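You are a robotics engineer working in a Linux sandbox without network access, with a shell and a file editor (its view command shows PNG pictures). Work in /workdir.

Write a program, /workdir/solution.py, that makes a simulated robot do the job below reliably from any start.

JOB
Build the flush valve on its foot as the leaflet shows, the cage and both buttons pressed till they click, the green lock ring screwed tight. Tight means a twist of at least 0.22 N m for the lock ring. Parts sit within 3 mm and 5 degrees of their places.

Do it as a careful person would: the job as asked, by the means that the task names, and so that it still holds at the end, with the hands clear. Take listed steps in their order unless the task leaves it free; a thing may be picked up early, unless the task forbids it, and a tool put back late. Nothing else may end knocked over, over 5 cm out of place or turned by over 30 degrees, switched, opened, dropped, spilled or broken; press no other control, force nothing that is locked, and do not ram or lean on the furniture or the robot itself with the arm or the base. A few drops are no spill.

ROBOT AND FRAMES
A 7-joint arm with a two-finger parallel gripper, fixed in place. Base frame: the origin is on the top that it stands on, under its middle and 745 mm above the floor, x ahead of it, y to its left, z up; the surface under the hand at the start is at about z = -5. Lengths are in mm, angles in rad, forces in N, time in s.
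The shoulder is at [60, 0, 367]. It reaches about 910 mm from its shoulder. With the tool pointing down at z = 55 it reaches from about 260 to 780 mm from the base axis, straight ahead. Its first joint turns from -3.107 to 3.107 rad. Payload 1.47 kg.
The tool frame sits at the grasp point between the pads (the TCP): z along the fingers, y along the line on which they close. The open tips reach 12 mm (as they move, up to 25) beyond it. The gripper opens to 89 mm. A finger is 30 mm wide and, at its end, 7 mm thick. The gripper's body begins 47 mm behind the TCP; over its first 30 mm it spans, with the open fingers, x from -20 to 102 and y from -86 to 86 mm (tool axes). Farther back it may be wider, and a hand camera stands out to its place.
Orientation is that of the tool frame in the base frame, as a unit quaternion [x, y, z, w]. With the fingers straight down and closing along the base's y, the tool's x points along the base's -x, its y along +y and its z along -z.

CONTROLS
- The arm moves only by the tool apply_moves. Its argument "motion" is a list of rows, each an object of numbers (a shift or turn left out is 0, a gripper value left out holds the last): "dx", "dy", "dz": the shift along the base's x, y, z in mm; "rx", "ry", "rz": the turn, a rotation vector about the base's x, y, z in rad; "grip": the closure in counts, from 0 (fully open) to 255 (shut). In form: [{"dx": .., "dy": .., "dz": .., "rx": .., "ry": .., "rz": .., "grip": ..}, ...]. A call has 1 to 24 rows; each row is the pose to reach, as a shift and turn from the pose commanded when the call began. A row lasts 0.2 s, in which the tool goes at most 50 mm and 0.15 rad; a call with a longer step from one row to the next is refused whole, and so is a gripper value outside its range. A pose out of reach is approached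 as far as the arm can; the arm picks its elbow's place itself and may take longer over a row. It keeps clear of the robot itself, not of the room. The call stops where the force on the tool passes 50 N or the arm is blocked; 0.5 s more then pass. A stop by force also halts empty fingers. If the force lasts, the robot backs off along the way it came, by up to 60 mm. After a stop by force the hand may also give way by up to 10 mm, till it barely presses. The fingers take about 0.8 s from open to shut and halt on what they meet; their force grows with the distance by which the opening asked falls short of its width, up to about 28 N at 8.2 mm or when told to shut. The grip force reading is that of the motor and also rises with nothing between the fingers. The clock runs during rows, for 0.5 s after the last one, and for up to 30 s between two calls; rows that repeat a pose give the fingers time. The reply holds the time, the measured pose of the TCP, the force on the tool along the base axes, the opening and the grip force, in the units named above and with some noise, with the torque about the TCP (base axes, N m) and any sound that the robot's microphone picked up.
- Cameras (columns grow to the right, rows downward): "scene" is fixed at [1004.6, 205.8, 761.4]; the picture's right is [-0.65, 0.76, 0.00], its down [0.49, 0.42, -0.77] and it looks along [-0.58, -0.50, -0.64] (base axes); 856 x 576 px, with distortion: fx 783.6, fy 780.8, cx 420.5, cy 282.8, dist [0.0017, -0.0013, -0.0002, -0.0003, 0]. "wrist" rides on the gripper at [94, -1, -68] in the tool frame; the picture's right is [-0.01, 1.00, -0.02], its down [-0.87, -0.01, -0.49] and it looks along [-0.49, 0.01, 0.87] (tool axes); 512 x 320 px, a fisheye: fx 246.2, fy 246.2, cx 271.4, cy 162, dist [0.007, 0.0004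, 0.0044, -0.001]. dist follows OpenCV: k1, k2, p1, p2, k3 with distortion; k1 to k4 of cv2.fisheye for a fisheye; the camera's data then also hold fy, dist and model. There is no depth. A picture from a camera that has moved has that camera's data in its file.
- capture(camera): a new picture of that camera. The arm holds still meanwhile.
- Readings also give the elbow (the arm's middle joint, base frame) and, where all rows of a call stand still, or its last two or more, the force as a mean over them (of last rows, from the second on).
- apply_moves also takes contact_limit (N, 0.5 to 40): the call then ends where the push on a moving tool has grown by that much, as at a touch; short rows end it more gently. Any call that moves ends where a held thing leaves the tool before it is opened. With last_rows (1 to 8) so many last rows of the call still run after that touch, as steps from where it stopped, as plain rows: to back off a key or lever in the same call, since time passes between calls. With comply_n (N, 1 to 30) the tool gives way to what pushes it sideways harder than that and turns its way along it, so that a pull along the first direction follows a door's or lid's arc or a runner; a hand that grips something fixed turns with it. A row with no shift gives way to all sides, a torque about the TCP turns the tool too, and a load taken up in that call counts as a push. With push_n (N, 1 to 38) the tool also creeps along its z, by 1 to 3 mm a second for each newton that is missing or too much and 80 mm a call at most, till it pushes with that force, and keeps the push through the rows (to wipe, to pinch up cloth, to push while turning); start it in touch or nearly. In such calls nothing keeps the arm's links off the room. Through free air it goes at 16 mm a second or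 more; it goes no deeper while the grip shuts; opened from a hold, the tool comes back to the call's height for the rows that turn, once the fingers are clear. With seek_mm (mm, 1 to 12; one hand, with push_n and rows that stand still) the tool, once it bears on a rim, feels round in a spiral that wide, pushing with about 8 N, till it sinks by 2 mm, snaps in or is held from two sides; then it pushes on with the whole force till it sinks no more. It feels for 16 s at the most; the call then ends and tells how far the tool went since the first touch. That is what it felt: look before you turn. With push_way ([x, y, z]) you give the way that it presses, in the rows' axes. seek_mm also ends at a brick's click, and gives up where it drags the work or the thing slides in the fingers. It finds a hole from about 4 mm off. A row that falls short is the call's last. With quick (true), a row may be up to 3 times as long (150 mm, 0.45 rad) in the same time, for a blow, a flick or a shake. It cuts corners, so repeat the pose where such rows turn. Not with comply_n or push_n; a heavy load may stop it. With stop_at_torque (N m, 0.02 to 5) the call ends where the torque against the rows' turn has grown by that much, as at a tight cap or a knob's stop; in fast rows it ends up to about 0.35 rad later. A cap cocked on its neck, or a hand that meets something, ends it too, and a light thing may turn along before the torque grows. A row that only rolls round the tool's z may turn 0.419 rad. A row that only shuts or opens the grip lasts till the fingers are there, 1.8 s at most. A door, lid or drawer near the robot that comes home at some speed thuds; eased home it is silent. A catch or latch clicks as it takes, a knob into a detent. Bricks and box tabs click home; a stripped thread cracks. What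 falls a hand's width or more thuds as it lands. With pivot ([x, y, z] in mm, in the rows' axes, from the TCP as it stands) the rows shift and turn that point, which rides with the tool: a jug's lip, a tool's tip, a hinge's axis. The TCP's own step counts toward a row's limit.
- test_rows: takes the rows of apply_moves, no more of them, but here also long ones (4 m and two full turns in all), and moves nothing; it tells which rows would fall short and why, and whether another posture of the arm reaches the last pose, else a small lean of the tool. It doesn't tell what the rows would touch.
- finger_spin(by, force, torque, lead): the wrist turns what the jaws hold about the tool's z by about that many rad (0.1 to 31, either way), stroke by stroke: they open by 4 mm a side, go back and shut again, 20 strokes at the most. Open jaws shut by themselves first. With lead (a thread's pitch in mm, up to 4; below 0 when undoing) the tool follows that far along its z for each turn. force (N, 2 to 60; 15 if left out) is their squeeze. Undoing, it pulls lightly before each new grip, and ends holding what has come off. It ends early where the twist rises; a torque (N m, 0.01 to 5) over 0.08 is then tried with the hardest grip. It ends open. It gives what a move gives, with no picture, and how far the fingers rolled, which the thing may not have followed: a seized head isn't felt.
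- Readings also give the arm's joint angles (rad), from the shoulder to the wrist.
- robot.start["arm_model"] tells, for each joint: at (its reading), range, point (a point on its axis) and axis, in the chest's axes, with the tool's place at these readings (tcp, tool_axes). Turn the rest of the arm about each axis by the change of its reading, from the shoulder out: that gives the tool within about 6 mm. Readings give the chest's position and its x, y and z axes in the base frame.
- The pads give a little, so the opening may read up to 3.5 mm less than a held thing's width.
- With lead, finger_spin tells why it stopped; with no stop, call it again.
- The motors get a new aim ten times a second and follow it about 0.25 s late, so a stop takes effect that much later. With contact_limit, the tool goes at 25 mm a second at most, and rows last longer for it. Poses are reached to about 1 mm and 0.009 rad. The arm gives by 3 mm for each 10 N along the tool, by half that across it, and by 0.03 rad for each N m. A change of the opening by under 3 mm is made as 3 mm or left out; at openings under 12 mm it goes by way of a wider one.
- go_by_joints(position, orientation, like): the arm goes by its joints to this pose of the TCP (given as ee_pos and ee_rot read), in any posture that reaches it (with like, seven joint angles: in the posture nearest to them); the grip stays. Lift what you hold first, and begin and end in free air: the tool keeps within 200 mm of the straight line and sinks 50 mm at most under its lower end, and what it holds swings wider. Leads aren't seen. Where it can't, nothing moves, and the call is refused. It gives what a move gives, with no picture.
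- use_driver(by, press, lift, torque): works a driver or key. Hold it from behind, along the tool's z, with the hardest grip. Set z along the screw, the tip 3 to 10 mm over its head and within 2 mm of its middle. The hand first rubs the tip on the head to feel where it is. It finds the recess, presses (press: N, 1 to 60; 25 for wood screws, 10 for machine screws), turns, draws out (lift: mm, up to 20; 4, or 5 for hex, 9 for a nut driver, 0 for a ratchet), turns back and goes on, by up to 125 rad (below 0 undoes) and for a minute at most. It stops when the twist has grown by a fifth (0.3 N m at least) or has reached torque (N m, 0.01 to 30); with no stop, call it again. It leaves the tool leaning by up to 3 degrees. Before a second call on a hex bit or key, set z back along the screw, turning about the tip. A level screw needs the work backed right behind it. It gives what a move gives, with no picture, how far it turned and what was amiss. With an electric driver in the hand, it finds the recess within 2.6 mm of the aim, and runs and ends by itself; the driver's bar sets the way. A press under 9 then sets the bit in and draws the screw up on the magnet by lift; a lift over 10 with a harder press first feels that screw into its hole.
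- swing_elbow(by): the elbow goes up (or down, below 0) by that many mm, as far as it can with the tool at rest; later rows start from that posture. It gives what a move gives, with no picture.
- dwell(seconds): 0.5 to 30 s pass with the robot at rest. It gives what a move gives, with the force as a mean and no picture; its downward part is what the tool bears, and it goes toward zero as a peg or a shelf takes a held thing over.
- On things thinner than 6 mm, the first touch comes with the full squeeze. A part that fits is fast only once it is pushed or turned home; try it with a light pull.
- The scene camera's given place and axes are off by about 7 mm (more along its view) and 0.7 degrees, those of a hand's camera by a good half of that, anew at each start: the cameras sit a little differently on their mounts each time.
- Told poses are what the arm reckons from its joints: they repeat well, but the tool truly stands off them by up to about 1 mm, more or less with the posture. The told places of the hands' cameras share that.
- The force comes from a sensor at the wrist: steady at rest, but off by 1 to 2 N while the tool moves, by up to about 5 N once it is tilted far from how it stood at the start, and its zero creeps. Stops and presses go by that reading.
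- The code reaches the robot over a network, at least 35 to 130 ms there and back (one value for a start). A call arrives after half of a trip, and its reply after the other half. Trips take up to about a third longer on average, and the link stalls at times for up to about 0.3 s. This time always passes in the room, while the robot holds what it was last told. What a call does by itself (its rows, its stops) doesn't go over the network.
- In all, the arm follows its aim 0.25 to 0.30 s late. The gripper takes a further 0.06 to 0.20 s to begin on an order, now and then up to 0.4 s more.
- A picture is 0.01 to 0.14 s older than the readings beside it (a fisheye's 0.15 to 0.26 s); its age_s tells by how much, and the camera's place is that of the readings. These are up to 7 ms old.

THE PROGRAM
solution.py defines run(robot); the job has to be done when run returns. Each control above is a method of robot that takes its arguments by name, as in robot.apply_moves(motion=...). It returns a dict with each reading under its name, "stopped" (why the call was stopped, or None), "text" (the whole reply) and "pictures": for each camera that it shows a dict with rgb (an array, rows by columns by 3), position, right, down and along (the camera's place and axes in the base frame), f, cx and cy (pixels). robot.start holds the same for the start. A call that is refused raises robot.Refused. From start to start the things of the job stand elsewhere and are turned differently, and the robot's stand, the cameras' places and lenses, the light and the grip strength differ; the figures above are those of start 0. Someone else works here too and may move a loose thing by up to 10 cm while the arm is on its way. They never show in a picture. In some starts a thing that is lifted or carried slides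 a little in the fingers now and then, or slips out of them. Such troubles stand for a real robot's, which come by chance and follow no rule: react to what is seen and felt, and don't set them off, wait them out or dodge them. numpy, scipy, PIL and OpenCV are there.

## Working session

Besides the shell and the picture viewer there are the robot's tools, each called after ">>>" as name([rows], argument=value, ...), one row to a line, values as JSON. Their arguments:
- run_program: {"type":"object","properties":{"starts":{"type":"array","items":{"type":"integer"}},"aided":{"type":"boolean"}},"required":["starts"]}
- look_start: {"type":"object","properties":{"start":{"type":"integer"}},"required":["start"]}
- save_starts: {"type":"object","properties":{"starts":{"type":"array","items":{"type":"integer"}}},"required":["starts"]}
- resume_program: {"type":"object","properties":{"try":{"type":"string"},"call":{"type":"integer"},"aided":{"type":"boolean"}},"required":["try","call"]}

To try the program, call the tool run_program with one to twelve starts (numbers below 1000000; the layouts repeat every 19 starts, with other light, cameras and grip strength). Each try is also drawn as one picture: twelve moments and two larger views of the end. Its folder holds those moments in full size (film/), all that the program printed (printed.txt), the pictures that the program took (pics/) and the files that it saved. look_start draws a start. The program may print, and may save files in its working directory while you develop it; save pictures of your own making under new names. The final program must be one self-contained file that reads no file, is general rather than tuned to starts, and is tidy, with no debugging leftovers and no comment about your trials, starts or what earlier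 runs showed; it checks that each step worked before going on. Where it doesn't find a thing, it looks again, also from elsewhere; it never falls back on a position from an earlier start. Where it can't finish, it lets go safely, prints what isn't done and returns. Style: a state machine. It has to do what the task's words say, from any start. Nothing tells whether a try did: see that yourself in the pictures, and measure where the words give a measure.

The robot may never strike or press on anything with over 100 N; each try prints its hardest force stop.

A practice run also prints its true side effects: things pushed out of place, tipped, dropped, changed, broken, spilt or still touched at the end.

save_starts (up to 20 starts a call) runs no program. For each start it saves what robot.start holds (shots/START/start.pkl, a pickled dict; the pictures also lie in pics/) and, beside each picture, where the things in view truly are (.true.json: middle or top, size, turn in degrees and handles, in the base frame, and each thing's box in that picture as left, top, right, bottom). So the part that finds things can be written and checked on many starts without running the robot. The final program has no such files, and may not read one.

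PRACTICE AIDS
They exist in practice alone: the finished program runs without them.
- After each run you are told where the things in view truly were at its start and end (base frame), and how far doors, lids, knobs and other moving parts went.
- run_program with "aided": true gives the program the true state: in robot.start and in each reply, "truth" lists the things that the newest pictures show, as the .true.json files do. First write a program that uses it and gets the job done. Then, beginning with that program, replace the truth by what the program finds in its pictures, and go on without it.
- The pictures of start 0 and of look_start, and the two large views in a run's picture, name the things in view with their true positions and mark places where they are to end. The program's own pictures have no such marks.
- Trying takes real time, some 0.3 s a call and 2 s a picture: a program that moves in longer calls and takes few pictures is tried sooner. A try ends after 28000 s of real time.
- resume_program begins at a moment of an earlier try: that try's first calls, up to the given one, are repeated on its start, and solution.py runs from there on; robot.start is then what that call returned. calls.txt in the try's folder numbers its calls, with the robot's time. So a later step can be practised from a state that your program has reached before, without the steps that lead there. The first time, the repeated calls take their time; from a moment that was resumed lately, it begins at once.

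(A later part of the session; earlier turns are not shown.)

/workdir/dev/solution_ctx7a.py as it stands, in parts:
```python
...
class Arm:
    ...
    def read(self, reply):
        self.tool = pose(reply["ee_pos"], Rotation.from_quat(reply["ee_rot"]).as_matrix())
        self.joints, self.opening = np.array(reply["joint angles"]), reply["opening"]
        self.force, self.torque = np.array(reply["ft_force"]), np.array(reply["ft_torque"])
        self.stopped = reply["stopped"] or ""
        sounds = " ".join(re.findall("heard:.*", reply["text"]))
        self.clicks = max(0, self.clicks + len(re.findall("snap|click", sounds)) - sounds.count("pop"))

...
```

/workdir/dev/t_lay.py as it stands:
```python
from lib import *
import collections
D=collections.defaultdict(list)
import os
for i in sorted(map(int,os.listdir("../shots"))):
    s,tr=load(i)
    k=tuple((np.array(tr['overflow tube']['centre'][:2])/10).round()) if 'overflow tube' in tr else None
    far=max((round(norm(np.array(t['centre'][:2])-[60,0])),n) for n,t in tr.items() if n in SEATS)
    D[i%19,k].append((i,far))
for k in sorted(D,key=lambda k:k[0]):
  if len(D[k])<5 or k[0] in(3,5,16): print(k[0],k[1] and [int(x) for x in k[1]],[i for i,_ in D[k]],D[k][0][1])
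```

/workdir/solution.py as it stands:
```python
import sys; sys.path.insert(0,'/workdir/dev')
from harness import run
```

>>> save_starts(starts=[700,701,702,703,704,705,706,707,708,709,710,711,712,713,714,715,716,717,718,719])

```text
shots/700: start.pkl, pics/000_scene.true.json, pics/000_wrist.true.json
shots/701: start.pkl, pics/000_scene.true.json, pics/000_wrist.true.json
shots/702: start.pkl, pics/000_scene.true.json, pics/000_wrist.true.json
shots/703: start.pkl, pics/000_scene.true.json, pics/000_wrist.true.json
shots/704: start.pkl, pics/000_scene.true.json, pics/000_wrist.true.json
shots/705: start.pkl, pics/000_scene.true.json, pics/000_wrist.true.json
shots/706: start.pkl, pics/000_scene.true.json, pics/000_wrist.true.json
shots/707: start.pkl, pics/000_scene.true.json, pics/000_wrist.true.json
shots/708: start.pkl, pics/000_scene.true.json, pics/000_wrist.true.json
shots/709: start.pkl, pics/000_scene.true.json, pics/000_wrist.true.json
shots/710: start.pkl, pics/000_scene.true.json, pics/000_wrist.true.json
shots/711: start.pkl, pics/000_scene.true.json, pics/000_wrist.true.json
shots/712: start.pkl, pics/000_scene.true.json, pics/000_wrist.true.json
shots/713: start.pkl, pics/000_scene.true.json, pics/000_wrist.true.json
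shots/714: start.pkl, pics/000_scene.true.json, pics/000_wrist.true.json
shots/715: start.pkl, pics/000_scene.true.json, pics/000_wrist.true.json
shots/716: start.pkl, pics/000_scene.true.json, pics/000_wrist.true.json
shots/717: start.pkl, pics/000_scene.true.json, pics/000_wrist.true.json
shots/718: start.pkl, pics/000_scene.true.json, pics/000_wrist.true.json
shots/719: start.pkl, pics/000_scene.true.json, pics/000_wrist.true.json
```

```bash
cd /workdir && sed -i 's/if len(D\[k\])<5 or k\[0\] in(3,5,16)/if D[k][0][0]>=600/' dev/t_lay.py && ./py t_lay.py
```

```text
3 [56, -21] [706] (724, 'valve seal')
7 [62, 24] [634] (729, 'half flush button')
```

```bash
cd /workdir && ./build && cp solution.py dev/solution_ctx7b.py && python3 -c "import ast;ast.parse(open('solution.py').read())" && grep -n " log(\|DBG\|truth\|open(" solution.py; grep -n "Counter" solution.py; python3 -c "print([(n,n%19) for n in (7001,7116,7232,7349,7467,7586,7706,7827,7955,8072)])"
```

```text
1928 solution.py
11:from collections import Counter, namedtuple
1366:        self.set_downs = Counter()
[(7001, 9), (7116, 10), (7232, 12), (7349, 15), (7467, 0), (7586, 5), (7706, 11), (7827, 18), (7955, 13), (8072, 16)]
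```

>>> run_program(starts=[634,706,7001,7116,7232,7349,7467,7586,7706,7827,7955,8072])

```text
start 634: the program ran to its end; ended at 608 s after 283 calls; force stops 0; side effects: none; picture: runs/071_start634/film.png
truly, at the start (base frame, mm): valve seal middle [470.0, 368.0, -2.0], turned -79.0 degrees; overflow tube middle [617.0, 245.0, 43.0], turned 36.0 degrees; float middle [541.0, 432.0, 4.0], turned 37.0 degrees; button bracket middle [393.0, 89.0, 0.0], turned -146.0 degrees; valve cage middle [350.0, 284.0, 17.0], turned 137.0 degrees; lock ring middle [193.0, 86.0, 2.0], turned -108.0 degrees; full flush button middle [524.0, 267.0, -2.0], turned 161.0 degrees; half flush button middle [660.0, 414.0, -3.0], turned -27.0 degrees
truly, at the end (base frame, mm): valve seal middle [455.0, 197.0, 30.0], turned -79.0 degrees; overflow tube middle [455.0, 197.0, 78.0], turned 38.0 degrees; button bracket middle [446.0, 205.0, 104.0], turned -134.0 degrees; valve cage middle [452.0, 199.0, 68.0], turned -134.0 degrees; lock ring middle [454.0, 197.0, 115.0], turned -3.0 degrees; full flush button middle [431.0, 235.0, 131.0], turned 66.0 degrees; half flush button middle [415.0, 219.0, 131.0], turned 118.0 degrees
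pick: the valve seal has moved
carry: the part slipped out of the fingers
The flush valve is built.

start 706: the program ran to its end; ended at 551 s after 259 calls; force stops 0; side effects: none; picture: runs/071_start706/film.png
truly, at the start (base frame, mm): valve seal middle [420.0, -628.0, 3.0], turned 10.0 degrees; overflow tube middle [564.0, -213.0, 48.0], turned -70.0 degrees; float middle [488.0, -396.0, 9.0], turned 77.0 degrees; button bracket middle [366.0, -436.0, 5.0], turned 91.0 degrees; valve cage middle [347.0, -142.0, 22.0], turned -127.0 degrees; lock ring middle [245.0, -309.0, 7.0], turned -84.0 degrees; full flush button middle [691.0, -277.0, 3.0], turned -100.0 degrees; half flush button middle [580.0, -341.0, 1.0], turned 151.0 degrees
truly, at the end (base frame, mm): valve seal middle [406.0, -289.0, 35.0], turned 14.0 degrees; overflow tube middle [407.0, -289.0, 83.0], turned -71.0 degrees; button bracket middle [415.0, -280.0, 109.0], turned 137.0 degrees; valve cage middle [409.0, -287.0, 73.0], turned 137.0 degrees; lock ring middle [407.0, -289.0, 120.0], turned -90.0 degrees; full flush button middle [445.0, -265.0, 135.0], turned 148.0 degrees; half flush button middle [428.0, -249.0, 135.0], turned 4.0 degrees; leaflet middle [174.0, -474.0, 128.0], turned 133.0 degrees
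The flush valve is built.

start 7001: the program ran to its end; ended at 652 s after 297 calls; force stops 0; side effects: none; picture: runs/071_start7001/film.png
truly, at the start (base frame, mm): valve seal middle [507.0, -27.0, -1.0], turned 31.0 degrees; overflow tube middle [639.0, -178.0, 44.0], turned 28.0 degrees; float middle [458.0, -227.0, 6.0], turned -174.0 degrees; button bracket middle [315.0, -70.0, 2.0], turned -52.0 degrees; valve cage middle [216.0, -312.0, 19.0], turned -46.0 degrees; lock ring middle [47.0, -324.0, 4.0], turned 128.0 degrees; full flush button middle [445.0, -97.0, 0.0], turned 45.0 degrees; half flush button middle [602.0, -11.0, -2.0], turned 162.0 degrees; button stand middle [609.0, -278.0, 5.0], turned -129.0 degrees
truly, at the end (base frame, mm): valve seal middle [343.0, -213.0, 31.0], turned 31.0 degrees; overflow tube middle [343.0, -214.0, 79.0], turned 28.0 degrees; button bracket middle [343.0, -200.0, 106.0], turned -180.0 degrees; valve cage middle [343.0, -210.0, 70.0], turned -179.0 degrees; lock ring middle [343.0, -213.0, 117.0], turned 123.0 degrees; full flush button middle [354.0, -169.0, 132.0], turned 19.0 degrees; half flush button middle [331.0, -169.0, 132.0], turned -4.0 degrees; leaflet middle [313.0, -498.0, 124.0], turned -178.0 degrees
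carry: the part slipped out of the fingers
carry: the part slipped out of the fingers
carry: the part slipped out of the fingers
The flush valve is built.

start 7116: the program ran to its end; ended at 559 s after 257 calls; force stops 0; side effects: none; picture: runs/071_start7116/film.png
truly, at the start (base frame, mm): valve seal middle [554.0, 62.0, 5.0], turned 42.0 degrees; overflow tube middle [551.0, -31.0, 50.0], turned 143.0 degrees; float middle [178.0, -177.0, 11.0], turned -46.0 degrees; button bracket middle [256.0, 5.0, 7.0], turned 118.0 degrees; valve cage middle [307.0, -236.0, 24.0], turned -89.0 degrees; lock ring middle [445.0, -191.0, 9.0], turned 93.0 degrees; full flush button middle [525.0, 185.0, 5.0], turned 66.0 degrees; half flush button middle [811.0, -87.0, 4.0], turned -44.0 degrees; leaflet middle [563.0, -354.0, 130.0], turned -139.0 degrees
truly, at the end (base frame, mm): valve seal middle [418.0, -82.0, 37.0], turned 36.0 degrees; overflow tube middle [418.0, -83.0, 85.0], turned 136.0 degrees; button bracket middle [410.0, -73.0, 111.0], turned -141.0 degrees; valve cage middle [416.0, -80.0, 75.0], turned -140.0 degrees; lock ring middle [418.0, -82.0, 122.0], turned 80.0 degrees; full flush button middle [400.0, -41.0, 138.0], turned 51.0 degrees; half flush button middle [382.0, -56.0, 138.0], turned -47.0 degrees; leaflet middle [563.0, -354.0, 130.0], turned -139.0 degrees
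The flush valve is built.

start 7232: the program ran to its end; ended at 596 s after 256 calls; force stops 0; side effects: none; picture: runs/071_start7232/film.png
truly, at the start (base frame, mm): valve seal middle [381.0, 152.0, 2.0], turned 84.0 degrees; overflow tube middle [213.0, -46.0, 47.0], turned -91.0 degrees; float middle [106.0, -292.0, 8.0], turned -65.0 degrees; button bracket middle [216.0, -189.0, 4.0], turned 83.0 degrees; valve cage middle [479.0, -47.0, 21.0], turned 32.0 degrees; lock ring middle [268.0, 54.0, 6.0], turned -116.0 degrees; full flush button middle [482.0, 74.0, 2.0], turned 81.0 degrees; half flush button middle [463.0, 235.0, 1.0], turned -140.0 degrees; button stand middle [649.0, 125.0, 7.0], turned -106.0 degrees
truly, at the end (base frame, mm): valve seal middle [349.0, -75.0, 34.0], turned 83.0 degrees; overflow tube middle [349.0, -75.0, 82.0], turned -94.0 degrees; button bracket middle [341.0, -66.0, 108.0], turned -137.0 degrees; valve cage middle [347.0, -73.0, 72.0], turned -138.0 degrees; lock ring middle [349.0, -75.0, 119.0], turned -175.0 degrees; full flush button middle [328.0, -36.0, 135.0], turned 47.0 degrees; half flush button middle [311.0, -51.0, 135.0], turned 77.0 degrees; leaflet middle [485.0, -318.0, 127.0], turned -145.0 degrees
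pick: the valve seal is squeezed out of round from this side
The flush valve is built.

start 7349: the program ran to its end; ended at 572 s after 268 calls; force stops 0; side effects: none; picture: runs/071_start7349/film.png
truly, at the start (base frame, mm): valve seal middle [729.0, -462.0, 8.0], turned -116.0 degrees; overflow tube middle [658.0, -215.0, 53.0], turned 34.0 degrees; float middle [598.0, -229.0, 14.0], turned 161.0 degrees; button bracket middle [477.0, -108.0, 10.0], turned 171.0 degrees; valve cage middle [163.0, -265.0, 27.0], turned 176.0 degrees; lock ring middle [22.0, -281.0, 12.0], turned -6.0 degrees; full flush button middle [644.0, -425.0, 8.0], turned -31.0 degrees; half flush button middle [716.0, -382.0, 6.0], turned 86.0 degrees
truly, at the end (base frame, mm): valve seal middle [377.0, -278.0, 40.0], turned -111.0 degrees; overflow tube middle [377.0, -278.0, 88.0], turned 37.0 degrees; button bracket middle [376.0, -266.0, 114.0], turned -178.0 degrees; valve cage middle [377.0, -275.0, 78.0], turned -177.0 degrees; lock ring middle [377.0, -278.0, 125.0], turned 49.0 degrees; full flush button middle [386.0, -234.0, 140.0], turned 23.0 degrees; half flush button middle [363.0, -235.0, 140.0], turned -60.0 degrees; leaflet middle [333.0, -549.0, 133.0], turned 175.0 degrees
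pick: the valve seal is squeezed out of round from this side
The flush valve is built.

start 7467: the program ran to its end; ended at 644 s after 291 calls; force stops 0; side effects: none; picture: runs/071_start7467/film.png
truly, at the start (base frame, mm): valve seal middle [470.0, -300.0, -1.0], turned -91.0 degrees; overflow tube middle [632.0, -485.0, 44.0], turned -149.0 degrees; float middle [476.0, -178.0, 5.0], turned -116.0 degrees; button bracket middle [340.0, -104.0, 1.0], turned -23.0 degrees; valve cage middle [206.0, -423.0, 18.0], turned -98.0 degrees; lock ring middle [217.0, -298.0, 3.0], turned 122.0 degrees; full flush button middle [747.0, -338.0, 0.0], turned -124.0 degrees; half flush button middle [291.0, -217.0, -2.0], turned 147.0 degrees
truly, at the end (base frame, mm): valve seal middle [348.0, -305.0, 31.0], turned -96.0 degrees; overflow tube middle [348.0, -305.0, 79.0], turned -155.0 degrees; button bracket middle [348.0, -292.0, 106.0], turned 175.0 degrees; valve cage middle [348.0, -301.0, 70.0], turned 174.0 degrees; lock ring middle [348.0, -304.0, 117.0], turned 122.0 degrees; full flush button middle [363.0, -262.0, 132.0], turned 50.0 degrees; half flush button middle [340.0, -260.0, 132.0], turned 45.0 degrees; leaflet middle [307.0, -573.0, 124.0], turned -180.0 degrees
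pick: the part slipped out of the fingers
pick: the lock ring has moved
The flush valve is built.

start 7586: the program ran to its end; ended at 596 s after 278 calls; force stops 0; side effects: none; picture: runs/071_start7586/film.png
truly, at the start (base frame, mm): valve seal middle [387.0, -176.0, 2.0], turned 75.0 degrees; overflow tube middle [215.0, 97.0, 47.0], turned -161.0 degrees; float middle [509.0, 61.0, 9.0], turned 171.0 degrees; button bracket middle [690.0, 15.0, 5.0], turned -127.0 degrees; valve cage middle [761.0, -121.0, 22.0], turned 129.0 degrees; lock ring middle [603.0, -253.0, 7.0], turned 0.0 degrees; full flush button middle [508.0, 256.0, 3.0], turned -26.0 degrees; half flush button middle [526.0, -11.0, 1.0], turned 143.0 degrees
truly, at the end (base frame, mm): valve seal middle [600.0, -56.0, 34.0], turned 78.0 degrees; overflow tube middle [600.0, -57.0, 82.0], turned -155.0 degrees; button bracket middle [593.0, -66.0, 109.0], turned -40.0 degrees; valve cage middle [598.0, -59.0, 73.0], turned -40.0 degrees; lock ring middle [600.0, -57.0, 120.0], turned -6.0 degrees; full flush button middle [564.0, -83.0, 135.0], turned 136.0 degrees; half flush button middle [582.0, -97.0, 135.0], turned -134.0 degrees; button stand middle [367.0, 140.0, 8.0], turned -69.0 degrees
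pick: the valve seal has moved
The flush valve is built.

start 7706: the program ran to its end; ended at 1723 s after 797 calls; force stops 0; side effects: none; picture: runs/071_start7706/film.png
truly, at the start (base frame, mm): valve seal middle [477.0, 572.0, 3.0], turned 144.0 degrees; overflow tube middle [167.0, 488.0, 48.0], turned -102.0 degrees; float middle [207.0, 431.0, 10.0], turned 42.0 degrees; button bracket middle [200.0, 329.0, 6.0], turned -83.0 degrees; valve cage middle [382.0, 304.0, 24.0], turned 124.0 degrees; lock ring middle [340.0, 671.0, 8.0], turned 52.0 degrees; full flush button middle [295.0, 521.0, 4.0], turned 73.0 degrees; half flush button middle [618.0, 525.0, 2.0], turned 71.0 degrees; leaflet middle [542.0, 235.0, 128.0], turned -132.0 degrees
truly, at the end (base frame, mm): valve seal middle [342.0, 384.0, 35.0], turned 145.0 degrees; overflow tube middle [342.0, 384.0, 83.0], turned -95.0 degrees; button bracket middle [333.0, 393.0, 110.0], turned -134.0 degrees; valve cage middle [339.0, 387.0, 74.0], turned -133.0 degrees; lock ring middle [342.0, 385.0, 121.0], turned 45.0 degrees; full flush button middle [248.0, 212.0, 4.0], turned -149.0 degrees; half flush button middle [302.0, 406.0, 136.0], turned 139.0 degrees; leaflet middle [552.0, 220.0, 128.0], turned -128.0 degrees
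pick: the valve seal is squeezed out of round from this side
verify: the valve seal is not on its seat
verify: the overflow tube is not on its seat
verify: the overflow tube is not on its seat
approach: the overflow tube cannot be made out
insert: the overflow tube does not go in
pick: the fingers met something
insert: the valve cage does not go in
verify: the lock ring is not on its seat
approach: the lock ring is no longer there
screw: the lock ring has not come tight
approach: the lock ring cannot be made out
approach: the lock ring cannot be made out
carry: the full flush button cannot be made out in the fingers
carry: the full flush button cannot be made out in the fingers
touch_button: the full flush button does not stand in its socket
insert: the full flush button does not go in
insert: the full flush button does not go in
carry: the part slipped out of the fingers
carry: the part slipped out of the fingers
touch_button: the full flush button does not stand in its socket
carry: the part slipped out of the fingers
insert: the full flush button does not go in
insert: the full flush button does not go in
insert: the full flush button does not go in
insert: the full flush button does not go in
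carry: the full flush button cannot be placed as it is held
carry: the full flush button cannot be placed as it is held
Not done: full flush button

start 7827: the program ran to its end; ended at 534 s after 243 calls; force stops 0; side effects: none; picture: runs/071_start7827/film.png
truly, at the start (base frame, mm): valve seal middle [525.0, 31.0, 3.0], turned 154.0 degrees; overflow tube middle [457.0, 167.0, 48.0], turned 168.0 degrees; float middle [308.0, -316.0, 9.0], turned 157.0 degrees; button bracket middle [378.0, -261.0, 5.0], turned -144.0 degrees; valve cage middle [96.0, -285.0, 22.0], turned -155.0 degrees; lock ring middle [219.0, -133.0, 7.0], turned 171.0 degrees; full flush button middle [507.0, -155.0, 3.0], turned -19.0 degrees; half flush button middle [689.0, -43.0, 2.0], turned -21.0 degrees; button stand middle [621.0, 45.0, 8.0], turned -120.0 degrees
truly, at the end (base frame, mm): valve seal middle [366.0, -140.0, 35.0], turned 149.0 degrees; overflow tube middle [366.0, -139.0, 83.0], turned 163.0 degrees; button bracket middle [358.0, -130.0, 110.0], turned -140.0 degrees; valve cage middle [364.0, -137.0, 74.0], turned -139.0 degrees; lock ring middle [366.0, -139.0, 121.0], turned 158.0 degrees; full flush button middle [347.0, -99.0, 136.0], turned 66.0 degrees; half flush button middle [329.0, -114.0, 136.0], turned 81.0 degrees; leaflet middle [557.0, -349.0, 128.0], turned -135.0 degrees
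pick: the valve seal is squeezed out of round from this side
The flush valve is built.

start 7955: the program ran to its end; ended at 608 s after 266 calls; force stops 0; side effects: none; picture: runs/071_start7955/film.png
truly, at the start (base frame, mm): valve seal middle [483.0, -274.0, 3.0], turned 99.0 degrees; overflow tube middle [267.0, -31.0, 48.0], turned -170.0 degrees; float middle [371.0, -45.0, 10.0], turned -62.0 degrees; button bracket middle [215.0, -240.0, 6.0], turned -161.0 degrees; valve cage middle [155.0, -279.0, 22.0], turned -6.0 degrees; lock ring middle [510.0, -106.0, 8.0], turned 86.0 degrees; full flush button middle [601.0, -289.0, 4.0], turned 144.0 degrees; half flush button middle [633.0, -25.0, 2.0], turned -28.0 degrees; button stand middle [595.0, -218.0, 9.0], turned -153.0 degrees
truly, at the end (base frame, mm): valve seal middle [335.0, -175.0, 35.0], turned 102.0 degrees; overflow tube middle [336.0, -174.0, 83.0], turned -169.0 degrees; button bracket middle [335.0, -163.0, 110.0], turned -178.0 degrees; valve cage middle [335.0, -172.0, 74.0], turned -179.0 degrees; lock ring middle [335.0, -175.0, 121.0], turned 75.0 degrees; full flush button middle [345.0, -131.0, 136.0], turned 11.0 degrees; half flush button middle [322.0, -132.0, 136.0], turned 36.0 degrees; leaflet middle [375.0, -447.0, 128.0], turned 179.0 degrees; button stand middle [595.0, -218.0, 9.0], turned -153.0 degrees
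carry: no clear way
carry: no clear way
carry: no clear way
The flush valve is built.

start 8072: the program ran to its end; ended at 625 s after 301 calls; force stops 0; side effects: none; picture: runs/071_start8072/film.png
truly, at the start (base frame, mm): valve seal middle [767.0, -108.0, 5.0], turned 153.0 degrees; overflow tube middle [501.0, -97.0, 50.0], turned -33.0 degrees; float middle [614.0, -75.0, 11.0], turned -19.0 degrees; button bracket middle [250.0, 25.0, 7.0], turned 52.0 degrees; valve cage middle [413.0, 180.0, 24.0], turned 49.0 degrees; lock ring middle [362.0, -19.0, 9.0], turned -77.0 degrees; full flush button middle [641.0, 94.0, 5.0], turned 103.0 degrees; half flush button middle [761.0, 54.0, 3.0], turned 17.0 degrees; leaflet middle [478.0, -288.0, 130.0], turned -174.0 degrees
truly, at the end (base frame, mm): valve seal middle [496.0, 4.0, 37.0], turned 159.0 degrees; overflow tube middle [496.0, 4.0, 85.0], turned -28.0 degrees; button bracket middle [495.0, 16.0, 111.0], turned -173.0 degrees; valve cage middle [496.0, 7.0, 75.0], turned -173.0 degrees; lock ring middle [496.0, 4.0, 122.0], turned -76.0 degrees; full flush button middle [502.0, 49.0, 137.0], turned -37.0 degrees; half flush button middle [480.0, 46.0, 137.0], turned 39.0 degrees; leaflet middle [478.0, -288.0, 130.0], turned -174.0 degrees
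carry: the part slipped out of the fingers
carry: the part slipped out of the fingers
carry: the part slipped out of the fingers
The flush valve is built.
```

```bash
cd /workdir && ls runs | tail -15 && cat runs/071_start7706/printed.txt | tail -50 && ls runs/071_start7706
```

```text
064_start529
064_start537
064_start548
071_start634
071_start7001
071_start706
071_start7116
071_start7232
071_start7349
071_start7467
071_start7586
071_start7706
071_start7827
071_start7955
071_start8072
pick: the valve seal is squeezed out of round from this side
verify: the valve seal is not on its seat
verify: the overflow tube is not on its seat
verify: the overflow tube is not on its seat
approach: the overflow tube cannot be made out
insert: the overflow tube does not go in
pick: the fingers met something
insert: the valve cage does not go in
verify: the lock ring is not on its seat
approach: the lock ring is no longer there
screw: the lock ring has not come tight
approach: the lock ring cannot be made out
approach: the lock ring cannot be made out
carry: the full flush button cannot be made out in the fingers
carry: the full flush button cannot be made out in the fingers
touch_button: the full flush button does not stand in its socket
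insert: the full flush button does not go in
insert: the full flush button does not go in
carry: the part slipped out of the fingers
carry: the part slipped out of the fingers
touch_button: the full flush button does not stand in its socket
carry: the part slipped out of the fingers
insert: the full flush button does not go in
insert: the full flush button does not go in
insert: the full flush button does not go in
insert: the full flush button does not go in
carry: the full flush button cannot be placed as it is held
carry: the full flush button cannot be placed as it is held
Not done: full flush button
calls.txt
film
film.png
pics
printed.txt
solution.py
```

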